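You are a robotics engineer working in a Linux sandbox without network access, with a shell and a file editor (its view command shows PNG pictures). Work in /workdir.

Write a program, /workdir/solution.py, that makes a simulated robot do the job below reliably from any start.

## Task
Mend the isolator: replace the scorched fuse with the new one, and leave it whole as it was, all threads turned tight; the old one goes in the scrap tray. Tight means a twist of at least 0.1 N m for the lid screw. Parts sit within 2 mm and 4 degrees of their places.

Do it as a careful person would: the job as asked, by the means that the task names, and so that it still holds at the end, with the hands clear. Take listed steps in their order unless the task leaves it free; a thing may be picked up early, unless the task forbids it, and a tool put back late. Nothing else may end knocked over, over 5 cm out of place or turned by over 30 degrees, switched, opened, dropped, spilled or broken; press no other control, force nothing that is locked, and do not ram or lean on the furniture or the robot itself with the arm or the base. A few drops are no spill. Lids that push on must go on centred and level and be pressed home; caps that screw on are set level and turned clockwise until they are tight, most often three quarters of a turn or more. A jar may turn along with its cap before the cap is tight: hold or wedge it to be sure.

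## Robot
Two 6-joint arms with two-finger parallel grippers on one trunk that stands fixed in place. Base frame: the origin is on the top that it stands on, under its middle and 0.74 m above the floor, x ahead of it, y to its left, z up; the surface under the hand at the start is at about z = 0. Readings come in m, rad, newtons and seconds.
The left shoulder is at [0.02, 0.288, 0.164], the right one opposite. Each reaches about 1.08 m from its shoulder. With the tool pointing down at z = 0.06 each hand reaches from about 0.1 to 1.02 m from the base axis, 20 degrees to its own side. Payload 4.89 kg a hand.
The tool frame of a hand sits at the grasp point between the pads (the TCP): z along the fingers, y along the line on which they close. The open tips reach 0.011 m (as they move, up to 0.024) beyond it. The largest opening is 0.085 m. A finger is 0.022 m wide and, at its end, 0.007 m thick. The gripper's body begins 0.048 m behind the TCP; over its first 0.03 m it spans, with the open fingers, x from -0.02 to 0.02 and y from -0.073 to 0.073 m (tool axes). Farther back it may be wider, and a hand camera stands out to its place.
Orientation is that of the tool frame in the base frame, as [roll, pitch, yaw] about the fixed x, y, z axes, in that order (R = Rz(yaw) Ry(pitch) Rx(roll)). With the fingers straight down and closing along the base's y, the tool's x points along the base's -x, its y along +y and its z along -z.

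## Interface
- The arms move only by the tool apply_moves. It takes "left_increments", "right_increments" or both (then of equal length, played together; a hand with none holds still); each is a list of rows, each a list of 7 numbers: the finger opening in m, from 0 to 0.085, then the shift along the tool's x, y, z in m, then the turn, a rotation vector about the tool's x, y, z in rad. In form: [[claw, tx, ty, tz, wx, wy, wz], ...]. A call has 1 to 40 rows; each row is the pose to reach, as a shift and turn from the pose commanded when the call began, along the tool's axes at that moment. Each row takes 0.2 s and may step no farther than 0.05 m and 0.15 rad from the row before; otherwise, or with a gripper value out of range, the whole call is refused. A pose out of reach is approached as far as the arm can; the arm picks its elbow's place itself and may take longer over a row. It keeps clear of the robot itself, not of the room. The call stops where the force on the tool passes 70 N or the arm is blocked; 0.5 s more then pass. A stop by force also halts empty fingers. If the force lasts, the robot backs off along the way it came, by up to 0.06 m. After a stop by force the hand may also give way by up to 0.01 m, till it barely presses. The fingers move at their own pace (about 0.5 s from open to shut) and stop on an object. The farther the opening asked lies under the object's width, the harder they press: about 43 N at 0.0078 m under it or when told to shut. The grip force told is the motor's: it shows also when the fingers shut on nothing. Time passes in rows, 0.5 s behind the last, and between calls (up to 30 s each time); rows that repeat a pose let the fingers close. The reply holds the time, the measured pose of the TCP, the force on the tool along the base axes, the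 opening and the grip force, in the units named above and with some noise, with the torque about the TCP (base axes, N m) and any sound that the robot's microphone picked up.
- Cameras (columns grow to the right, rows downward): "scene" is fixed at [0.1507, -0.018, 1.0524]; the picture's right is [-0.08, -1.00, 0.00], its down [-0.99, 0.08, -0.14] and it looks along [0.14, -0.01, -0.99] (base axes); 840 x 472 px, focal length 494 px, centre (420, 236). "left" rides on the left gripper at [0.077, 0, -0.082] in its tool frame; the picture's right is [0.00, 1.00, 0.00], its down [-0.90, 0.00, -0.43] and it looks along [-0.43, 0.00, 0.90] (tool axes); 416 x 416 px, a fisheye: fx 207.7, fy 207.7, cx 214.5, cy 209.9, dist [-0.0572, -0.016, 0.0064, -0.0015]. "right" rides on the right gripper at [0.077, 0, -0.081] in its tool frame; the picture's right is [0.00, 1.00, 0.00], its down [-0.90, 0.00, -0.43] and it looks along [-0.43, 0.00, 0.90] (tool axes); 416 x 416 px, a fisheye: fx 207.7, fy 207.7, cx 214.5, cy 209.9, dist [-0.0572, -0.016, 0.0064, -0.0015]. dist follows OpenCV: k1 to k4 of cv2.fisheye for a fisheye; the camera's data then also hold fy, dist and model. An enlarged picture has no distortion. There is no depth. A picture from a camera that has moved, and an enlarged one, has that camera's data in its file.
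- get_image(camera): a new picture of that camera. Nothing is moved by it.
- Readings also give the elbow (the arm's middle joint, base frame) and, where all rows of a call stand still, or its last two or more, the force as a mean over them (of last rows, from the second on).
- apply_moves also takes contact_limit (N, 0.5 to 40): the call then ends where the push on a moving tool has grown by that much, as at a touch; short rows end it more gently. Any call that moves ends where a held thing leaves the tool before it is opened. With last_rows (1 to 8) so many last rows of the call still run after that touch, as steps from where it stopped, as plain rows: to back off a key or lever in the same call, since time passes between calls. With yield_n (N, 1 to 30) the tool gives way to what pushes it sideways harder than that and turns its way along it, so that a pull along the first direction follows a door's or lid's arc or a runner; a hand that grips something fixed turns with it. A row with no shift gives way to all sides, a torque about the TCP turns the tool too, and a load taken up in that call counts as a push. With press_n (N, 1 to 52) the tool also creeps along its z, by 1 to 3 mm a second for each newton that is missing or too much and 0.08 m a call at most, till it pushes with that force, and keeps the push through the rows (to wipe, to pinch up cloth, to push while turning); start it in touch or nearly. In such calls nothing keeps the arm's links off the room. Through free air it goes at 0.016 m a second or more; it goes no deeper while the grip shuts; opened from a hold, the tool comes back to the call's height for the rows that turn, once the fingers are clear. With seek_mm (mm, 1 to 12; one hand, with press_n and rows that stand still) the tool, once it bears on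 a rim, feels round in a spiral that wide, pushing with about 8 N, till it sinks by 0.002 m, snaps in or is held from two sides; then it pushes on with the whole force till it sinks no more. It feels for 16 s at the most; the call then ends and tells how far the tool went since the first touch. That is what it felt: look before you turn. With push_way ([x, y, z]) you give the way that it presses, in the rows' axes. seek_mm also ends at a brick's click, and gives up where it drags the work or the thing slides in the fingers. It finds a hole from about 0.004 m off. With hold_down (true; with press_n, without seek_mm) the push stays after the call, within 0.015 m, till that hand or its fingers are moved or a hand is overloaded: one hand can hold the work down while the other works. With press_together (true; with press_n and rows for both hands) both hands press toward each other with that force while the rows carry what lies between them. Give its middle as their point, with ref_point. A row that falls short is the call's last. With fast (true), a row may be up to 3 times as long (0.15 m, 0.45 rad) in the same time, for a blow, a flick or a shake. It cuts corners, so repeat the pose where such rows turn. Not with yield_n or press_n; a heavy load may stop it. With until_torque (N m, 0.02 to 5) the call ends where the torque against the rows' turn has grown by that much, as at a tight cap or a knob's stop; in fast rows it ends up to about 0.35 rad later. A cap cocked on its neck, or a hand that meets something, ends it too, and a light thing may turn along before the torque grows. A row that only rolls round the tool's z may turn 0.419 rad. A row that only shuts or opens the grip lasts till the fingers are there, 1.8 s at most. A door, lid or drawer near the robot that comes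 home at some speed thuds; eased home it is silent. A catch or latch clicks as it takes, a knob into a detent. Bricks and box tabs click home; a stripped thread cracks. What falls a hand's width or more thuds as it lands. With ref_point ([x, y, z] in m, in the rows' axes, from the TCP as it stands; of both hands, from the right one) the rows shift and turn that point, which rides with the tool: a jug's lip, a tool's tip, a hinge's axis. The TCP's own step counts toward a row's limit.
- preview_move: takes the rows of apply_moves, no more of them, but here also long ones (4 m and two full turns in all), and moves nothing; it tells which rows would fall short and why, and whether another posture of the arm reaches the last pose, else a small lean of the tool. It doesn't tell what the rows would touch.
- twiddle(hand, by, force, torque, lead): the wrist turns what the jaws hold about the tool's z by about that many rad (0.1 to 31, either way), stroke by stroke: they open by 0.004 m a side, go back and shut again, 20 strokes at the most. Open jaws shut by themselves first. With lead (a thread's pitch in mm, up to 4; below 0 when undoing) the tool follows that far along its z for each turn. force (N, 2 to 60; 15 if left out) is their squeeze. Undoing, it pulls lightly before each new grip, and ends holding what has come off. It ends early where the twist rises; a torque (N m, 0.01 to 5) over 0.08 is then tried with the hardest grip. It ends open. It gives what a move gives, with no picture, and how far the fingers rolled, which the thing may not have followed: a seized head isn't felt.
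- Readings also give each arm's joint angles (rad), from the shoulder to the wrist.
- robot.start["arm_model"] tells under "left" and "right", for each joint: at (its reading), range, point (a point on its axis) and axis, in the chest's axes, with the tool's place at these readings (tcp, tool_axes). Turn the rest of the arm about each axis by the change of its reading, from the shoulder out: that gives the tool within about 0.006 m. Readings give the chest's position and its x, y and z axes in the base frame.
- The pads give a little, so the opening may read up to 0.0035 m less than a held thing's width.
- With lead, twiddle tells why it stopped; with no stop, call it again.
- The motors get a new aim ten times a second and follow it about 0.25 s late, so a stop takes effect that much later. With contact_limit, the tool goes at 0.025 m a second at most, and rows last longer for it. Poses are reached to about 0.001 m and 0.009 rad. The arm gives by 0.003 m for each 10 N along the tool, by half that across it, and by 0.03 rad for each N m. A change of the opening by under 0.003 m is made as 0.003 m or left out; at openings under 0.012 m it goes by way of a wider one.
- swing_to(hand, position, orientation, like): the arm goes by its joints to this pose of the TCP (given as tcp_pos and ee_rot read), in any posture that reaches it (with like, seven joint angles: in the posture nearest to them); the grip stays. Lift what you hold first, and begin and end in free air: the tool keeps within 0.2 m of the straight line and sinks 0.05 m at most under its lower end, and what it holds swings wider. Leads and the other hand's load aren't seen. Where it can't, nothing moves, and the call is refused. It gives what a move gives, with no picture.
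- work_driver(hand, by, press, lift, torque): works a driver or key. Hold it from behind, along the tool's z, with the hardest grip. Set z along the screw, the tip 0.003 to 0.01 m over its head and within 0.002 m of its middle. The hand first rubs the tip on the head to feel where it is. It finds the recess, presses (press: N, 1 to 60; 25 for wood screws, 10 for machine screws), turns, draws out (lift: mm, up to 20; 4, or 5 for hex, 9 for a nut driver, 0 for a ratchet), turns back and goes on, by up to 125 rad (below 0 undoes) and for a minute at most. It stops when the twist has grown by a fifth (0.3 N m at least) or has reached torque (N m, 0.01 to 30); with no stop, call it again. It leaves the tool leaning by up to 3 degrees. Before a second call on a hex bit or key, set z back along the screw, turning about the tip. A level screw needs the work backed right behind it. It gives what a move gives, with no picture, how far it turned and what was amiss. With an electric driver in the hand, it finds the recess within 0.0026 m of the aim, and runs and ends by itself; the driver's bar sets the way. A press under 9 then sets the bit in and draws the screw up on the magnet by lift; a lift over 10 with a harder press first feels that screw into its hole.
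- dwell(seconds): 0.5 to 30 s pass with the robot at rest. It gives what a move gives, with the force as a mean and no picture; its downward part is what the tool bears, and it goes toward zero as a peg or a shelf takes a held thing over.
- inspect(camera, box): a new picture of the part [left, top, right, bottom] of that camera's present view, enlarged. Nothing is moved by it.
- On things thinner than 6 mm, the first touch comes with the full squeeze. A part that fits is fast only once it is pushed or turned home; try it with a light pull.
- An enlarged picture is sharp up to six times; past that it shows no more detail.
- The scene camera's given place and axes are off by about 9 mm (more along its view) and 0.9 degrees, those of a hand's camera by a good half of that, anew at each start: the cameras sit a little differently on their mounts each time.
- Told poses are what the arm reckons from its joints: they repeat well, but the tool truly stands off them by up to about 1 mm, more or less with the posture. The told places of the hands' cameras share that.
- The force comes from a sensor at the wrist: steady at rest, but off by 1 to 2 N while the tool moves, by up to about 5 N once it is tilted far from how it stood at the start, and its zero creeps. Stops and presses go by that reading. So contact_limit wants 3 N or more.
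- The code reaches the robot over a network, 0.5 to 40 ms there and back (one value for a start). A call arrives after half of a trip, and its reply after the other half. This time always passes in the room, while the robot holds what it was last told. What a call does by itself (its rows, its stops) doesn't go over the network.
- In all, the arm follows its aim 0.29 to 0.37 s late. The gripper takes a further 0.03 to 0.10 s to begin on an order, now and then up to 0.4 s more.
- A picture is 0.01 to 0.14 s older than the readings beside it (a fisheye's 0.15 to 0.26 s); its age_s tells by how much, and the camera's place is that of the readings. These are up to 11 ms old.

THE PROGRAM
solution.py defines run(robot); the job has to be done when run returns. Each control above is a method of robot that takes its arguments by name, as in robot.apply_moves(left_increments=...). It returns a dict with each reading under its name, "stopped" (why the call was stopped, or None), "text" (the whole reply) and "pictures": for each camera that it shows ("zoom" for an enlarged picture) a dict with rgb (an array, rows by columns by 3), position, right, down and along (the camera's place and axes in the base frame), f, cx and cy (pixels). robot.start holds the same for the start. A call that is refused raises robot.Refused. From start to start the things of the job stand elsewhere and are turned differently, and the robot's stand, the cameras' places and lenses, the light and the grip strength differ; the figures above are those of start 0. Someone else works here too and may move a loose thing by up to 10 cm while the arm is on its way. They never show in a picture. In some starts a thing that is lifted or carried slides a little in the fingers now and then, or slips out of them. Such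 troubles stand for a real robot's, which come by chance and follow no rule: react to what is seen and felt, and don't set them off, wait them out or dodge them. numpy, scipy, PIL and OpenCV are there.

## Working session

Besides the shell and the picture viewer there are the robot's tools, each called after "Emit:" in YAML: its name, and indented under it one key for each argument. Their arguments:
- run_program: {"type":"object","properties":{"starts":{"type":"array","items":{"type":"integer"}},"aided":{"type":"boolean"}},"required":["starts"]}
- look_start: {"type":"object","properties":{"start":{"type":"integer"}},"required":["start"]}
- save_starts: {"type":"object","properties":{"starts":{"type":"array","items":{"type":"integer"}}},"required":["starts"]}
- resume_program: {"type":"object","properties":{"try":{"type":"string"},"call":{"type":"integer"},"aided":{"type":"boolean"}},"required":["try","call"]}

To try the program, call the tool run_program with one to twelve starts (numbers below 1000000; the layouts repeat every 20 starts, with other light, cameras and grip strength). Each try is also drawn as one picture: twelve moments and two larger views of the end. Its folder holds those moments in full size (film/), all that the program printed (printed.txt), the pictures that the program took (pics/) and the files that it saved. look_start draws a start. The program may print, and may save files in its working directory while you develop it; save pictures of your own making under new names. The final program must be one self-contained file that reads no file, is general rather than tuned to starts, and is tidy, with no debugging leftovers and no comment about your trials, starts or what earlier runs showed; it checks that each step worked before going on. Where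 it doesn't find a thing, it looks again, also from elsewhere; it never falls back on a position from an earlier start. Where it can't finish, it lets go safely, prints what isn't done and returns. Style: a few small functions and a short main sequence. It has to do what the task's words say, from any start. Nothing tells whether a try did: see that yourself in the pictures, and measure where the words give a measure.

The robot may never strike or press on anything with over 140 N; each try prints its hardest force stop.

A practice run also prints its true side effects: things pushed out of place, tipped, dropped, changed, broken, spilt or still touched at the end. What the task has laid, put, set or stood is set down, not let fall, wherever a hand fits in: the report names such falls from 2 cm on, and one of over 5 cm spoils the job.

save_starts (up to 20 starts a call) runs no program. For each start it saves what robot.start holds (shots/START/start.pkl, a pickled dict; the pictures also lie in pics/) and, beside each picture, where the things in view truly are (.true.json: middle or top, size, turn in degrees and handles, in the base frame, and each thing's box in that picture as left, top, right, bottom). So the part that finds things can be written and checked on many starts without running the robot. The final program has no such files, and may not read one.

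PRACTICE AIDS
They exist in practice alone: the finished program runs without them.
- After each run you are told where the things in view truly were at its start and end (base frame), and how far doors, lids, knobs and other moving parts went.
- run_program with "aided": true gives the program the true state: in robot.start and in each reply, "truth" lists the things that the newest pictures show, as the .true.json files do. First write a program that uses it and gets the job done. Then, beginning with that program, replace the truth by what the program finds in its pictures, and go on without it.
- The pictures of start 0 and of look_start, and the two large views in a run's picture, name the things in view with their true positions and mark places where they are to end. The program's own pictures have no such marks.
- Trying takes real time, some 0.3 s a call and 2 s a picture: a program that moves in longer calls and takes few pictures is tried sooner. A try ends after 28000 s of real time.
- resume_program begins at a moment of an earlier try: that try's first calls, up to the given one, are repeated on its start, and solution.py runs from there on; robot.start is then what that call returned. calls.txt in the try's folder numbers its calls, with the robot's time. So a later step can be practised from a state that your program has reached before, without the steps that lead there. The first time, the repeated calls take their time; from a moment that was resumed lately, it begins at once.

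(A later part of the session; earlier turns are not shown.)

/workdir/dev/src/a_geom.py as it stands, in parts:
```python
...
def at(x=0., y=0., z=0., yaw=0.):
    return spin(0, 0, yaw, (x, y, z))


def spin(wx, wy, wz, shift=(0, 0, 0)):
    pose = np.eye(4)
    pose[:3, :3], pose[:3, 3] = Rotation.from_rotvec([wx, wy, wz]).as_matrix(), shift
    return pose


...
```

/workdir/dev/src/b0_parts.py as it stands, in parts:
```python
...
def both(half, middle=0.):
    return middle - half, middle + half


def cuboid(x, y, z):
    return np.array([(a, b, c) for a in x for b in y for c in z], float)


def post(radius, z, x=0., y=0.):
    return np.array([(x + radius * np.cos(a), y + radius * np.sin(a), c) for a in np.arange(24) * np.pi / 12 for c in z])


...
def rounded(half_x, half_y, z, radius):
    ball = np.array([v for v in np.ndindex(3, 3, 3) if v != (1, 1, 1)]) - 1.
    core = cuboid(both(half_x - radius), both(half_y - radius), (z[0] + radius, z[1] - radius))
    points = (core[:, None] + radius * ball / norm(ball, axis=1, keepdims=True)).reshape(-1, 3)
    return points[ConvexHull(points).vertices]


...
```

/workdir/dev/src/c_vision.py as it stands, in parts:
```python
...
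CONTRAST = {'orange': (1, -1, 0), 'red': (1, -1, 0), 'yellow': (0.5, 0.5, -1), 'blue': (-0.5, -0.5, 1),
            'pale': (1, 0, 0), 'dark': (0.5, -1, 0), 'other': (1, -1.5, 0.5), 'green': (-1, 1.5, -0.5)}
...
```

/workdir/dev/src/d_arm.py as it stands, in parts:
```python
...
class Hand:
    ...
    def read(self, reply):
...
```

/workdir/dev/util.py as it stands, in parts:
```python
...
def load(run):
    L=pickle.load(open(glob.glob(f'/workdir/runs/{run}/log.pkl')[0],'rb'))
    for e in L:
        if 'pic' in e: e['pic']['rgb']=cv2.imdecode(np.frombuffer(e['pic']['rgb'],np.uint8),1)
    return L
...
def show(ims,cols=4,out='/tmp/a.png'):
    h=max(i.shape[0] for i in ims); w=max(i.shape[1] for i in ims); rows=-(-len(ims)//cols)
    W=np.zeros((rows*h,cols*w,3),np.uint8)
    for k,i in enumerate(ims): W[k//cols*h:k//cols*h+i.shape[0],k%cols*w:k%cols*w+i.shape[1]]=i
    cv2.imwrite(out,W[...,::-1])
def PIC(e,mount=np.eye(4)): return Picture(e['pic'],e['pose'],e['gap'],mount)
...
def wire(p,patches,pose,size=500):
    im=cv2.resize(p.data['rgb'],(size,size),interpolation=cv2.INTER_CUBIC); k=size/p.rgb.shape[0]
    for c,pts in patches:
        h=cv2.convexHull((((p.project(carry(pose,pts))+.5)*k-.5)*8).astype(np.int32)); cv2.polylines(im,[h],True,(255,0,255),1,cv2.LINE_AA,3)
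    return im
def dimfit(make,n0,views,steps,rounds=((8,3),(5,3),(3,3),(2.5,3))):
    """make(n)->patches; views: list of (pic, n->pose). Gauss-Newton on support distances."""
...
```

View /tmp/a.png

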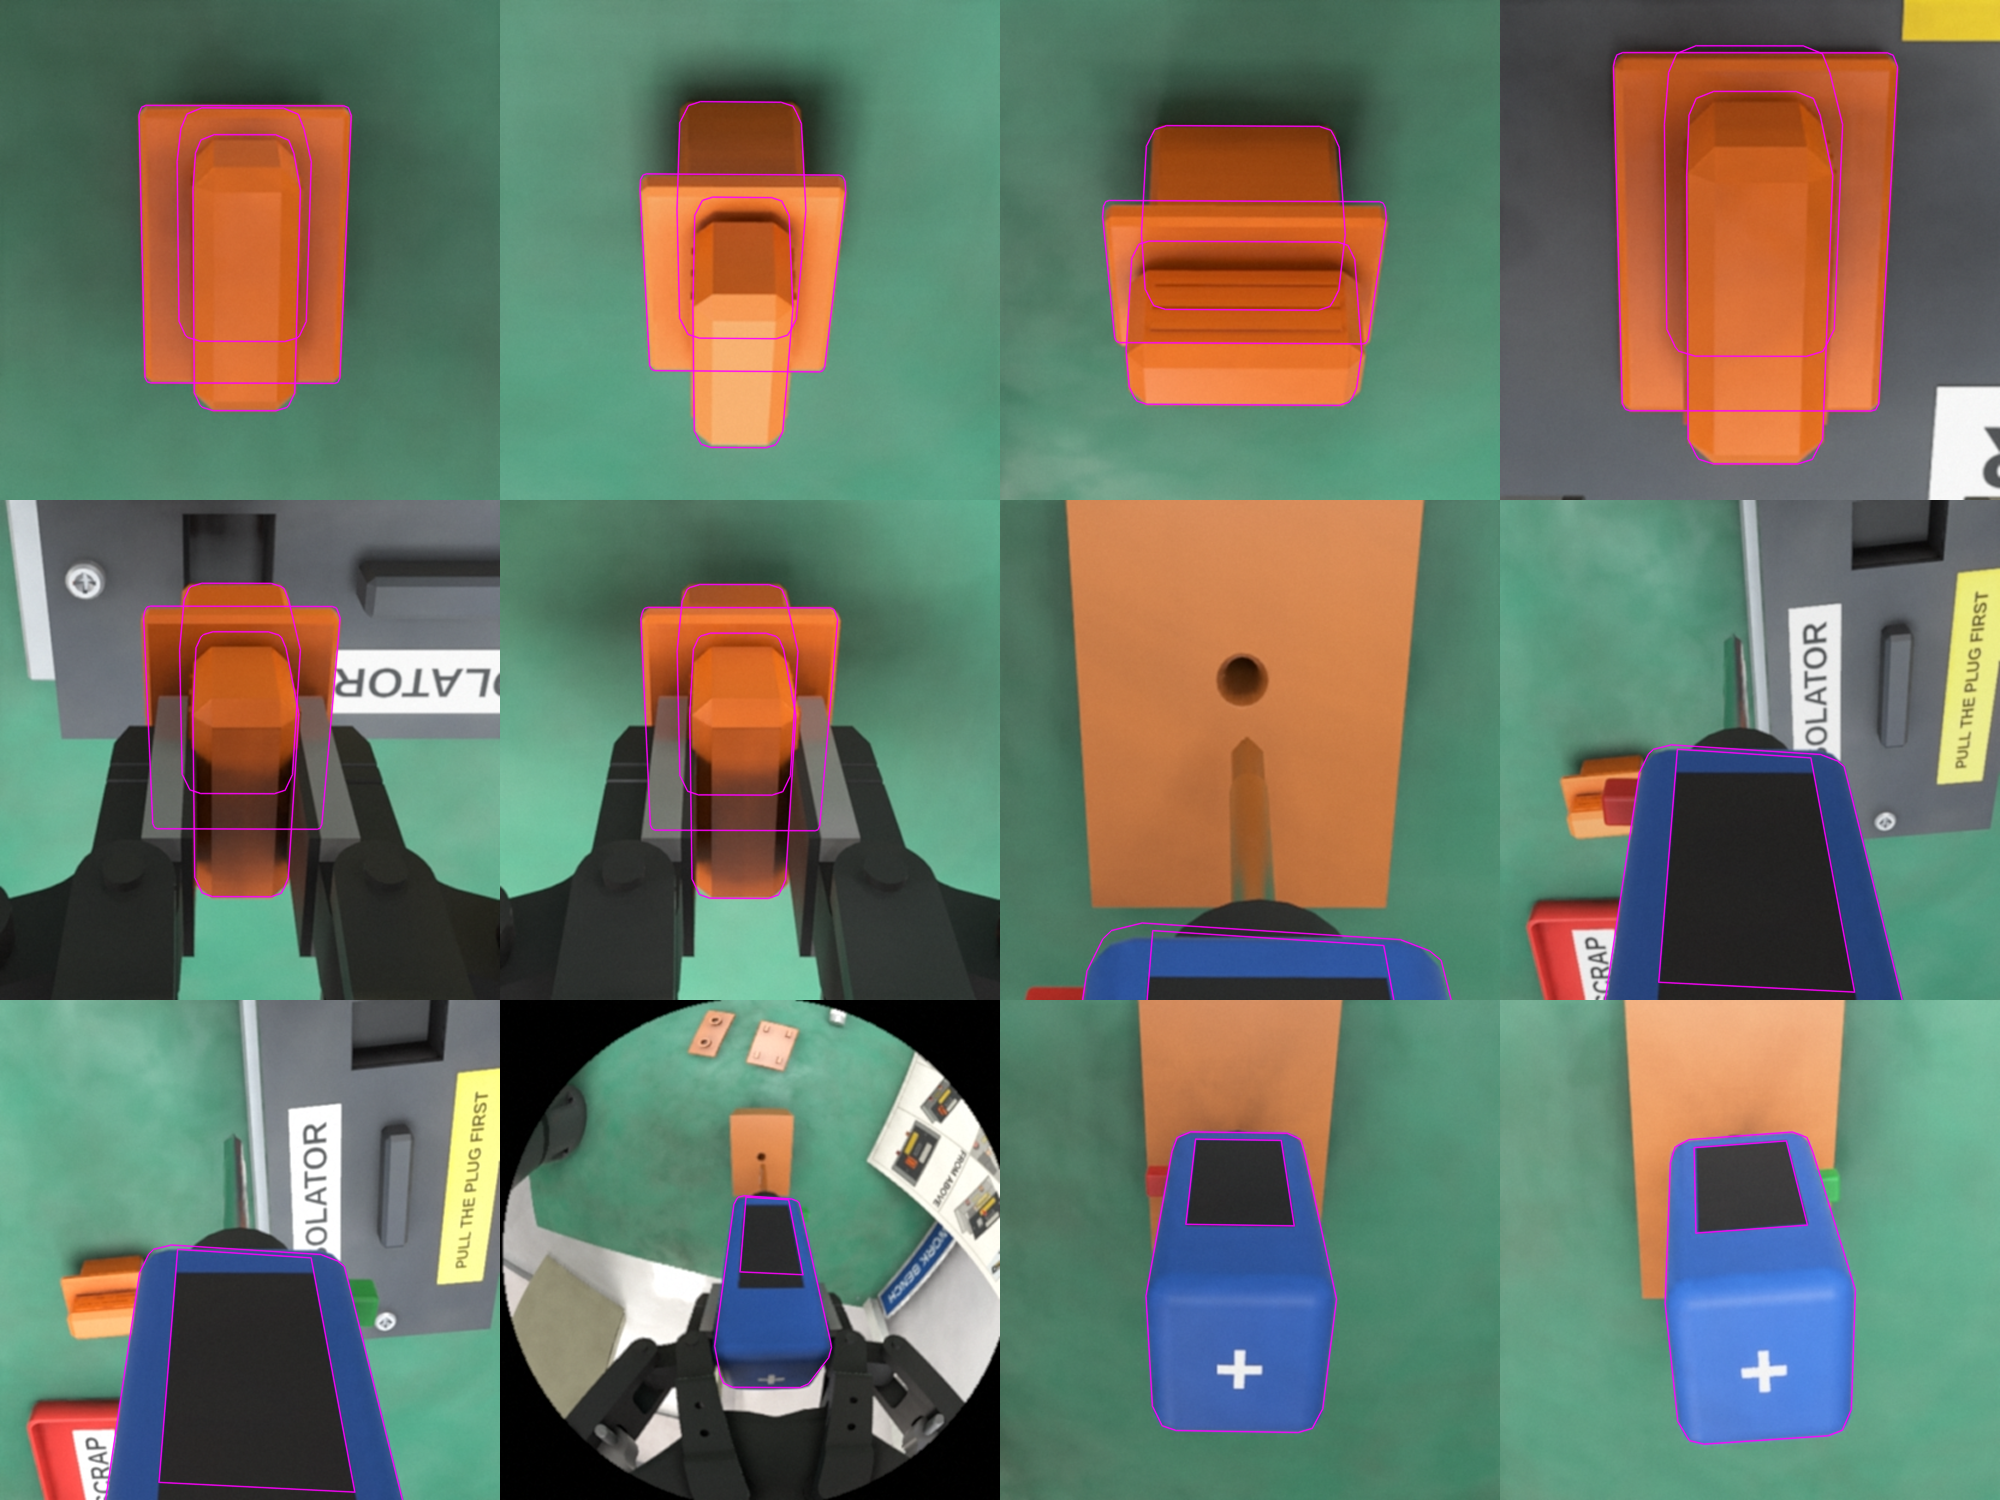

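```bash
cd /workdir/dev; python3 - <<'EOF'
exec(open('util.py').read())
L=load('021_start0'); B=at(0.2254,-0.0656,0,np.radians(-83.776))
P=[PIC(e,e['mount']) for e in L]
hold=np.array([[-0.9654, -0.002 , -0.2609,  0.0509],[-0.003 ,  1.    ,  0.0035, -0.0006],[ 0.2609,  0.0041, -0.9653,  0.1879],[0,0,0,1]])
CONTRAST['black']=(-0.2,-0.2,-0.6)
def drv(n): return [('blue', rounded(0.021, 0.021, (n[0], 0.22), n[1])),('black',cuboid([-0.021],both(n[2]),(n[3],n[4])))]
L2=load('024_start0'); P2=[PIC(e,e['mount']) for e in L2]
def free(base,k): return lambda n: base@at(z=0.16)@spin(*n[k+3:k+6],n[k:k+3]*[1,1,0 if k!=5 else 1])@at(z=-0.16)
D=at(0.435,-0.405,0.006,np.radians(-72))
views=[(P[i],free(L[i]['pose']@hold,5)) for i in (15,16,17,18)]+[(P2[5],free(L2[5]['pose']@hold,5))]+[(P[14],free(D,11)),(P2[6],free(D@spin(0,0,0.07,(0.002,0.003,0)),17))]
n=dimfit(drv,[.113,.006,.016,.125,.185]+[0]*18,views,[.001]*5+([.001]*3+[.003]*3)*3,rounds=((14,3),(10,3),(8,3),(5,3),(3,3),(2.5,3))); print(n*1e3)
ims=[wire(p,drv(n),pl(n)) for p,pl in views[2:]]
def box(n): return [('other',cuboid(both(n[0]),both(n[1]),(0,n[2]))),('other',cuboid(both(n[3]),both(n[4]),(0.004,0.052)))]
views=[(P2[i],lambda n:B@at(n[5],n[6],0,n[7])) for i in (11,12,13)]
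n=dimfit(box,[.122,.0625,.004,.1,.055,0,0,0],views,[.001]*7+[.01]); print(n*1e3)
ims+=[wire(p,box(n),pl(n)) for p,pl in views[::2]]
def guard(n): return [('yellow',cuboid(both(n[0]),both(n[1]),(0,n[2]))),('yellow',cuboid(both(n[3]),both(n[4]),(0.002,0.014)))]
views=[(P2[i],lambda n:B@at(-.03+n[5],n[6],0.03,n[7])) for i in (11,12,13)]
n=dimfit(guard,[.044,.038,.003,.044,.022,0,0,0],views,[.001]*7+[.01]); print(n*1e3)
ims+=[wire(p,guard(n),pl(n)) for p,pl in views[::2]]
def blk(n): return [('orange',cuboid(both(n[0]),both(n[1]),(0,0.07))),('black',post(n[2],[0.07],n[6],n[7]))]
views=[(p,lambda n:at(0.435+n[3],-.405+n[4],0,np.radians(-72)+n[5])) for p in (P2[4],P[15],P[16])]
n=dimfit(blk,[.0525,.035,.005,0,0,0,0,0],views,[.001]*5+[.01,.001,.001],rounds=((14,3),(10,3),(8,3),(5,3),(3,3),(2.5,3))); print(n*1e3)
ims+=[wire(p,blk(n),pl(n)) for p,pl in views[:2]]
tipm=[('black',np.vstack([post(0.0025,(0.006,0.014)),[[0,0,0]]])),('black',post(0.0032,(0.014,0.08)))]
h2=hold@at(z=-0.001)
ims+=[wire(P2[0],tipm,L2[0]['pose']@h2)]
show(ims,4)
EOF
```

```text
median 0.20451272081842134 527
[112.8868   6.0215  -7.5936 126.4561 188.7819  -0.1368   0.5625   0.462    0.8394  12.1619  -2.0423   1.4486  -1.36     0.       5.0252   1.5915  -0.9288   2.2268  -1.1402  -0.     -28.2975  29.5709
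  -8.6901]
median 0.2190507519865035 277
[122.178   62.4026   5.9904  99.2718  54.5722   0.1774   0.0638  -2.3868]
median 0.25957830505909296 274
[42.545  37.5969  4.6303 43.0623 21.7461  0.4226  0.1958 -0.6806]
median 0.16471912575332104 232
[52.2166 34.9864  5.0613 -0.6921 -1.7524  0.7633  0.0395  0.4641]
```

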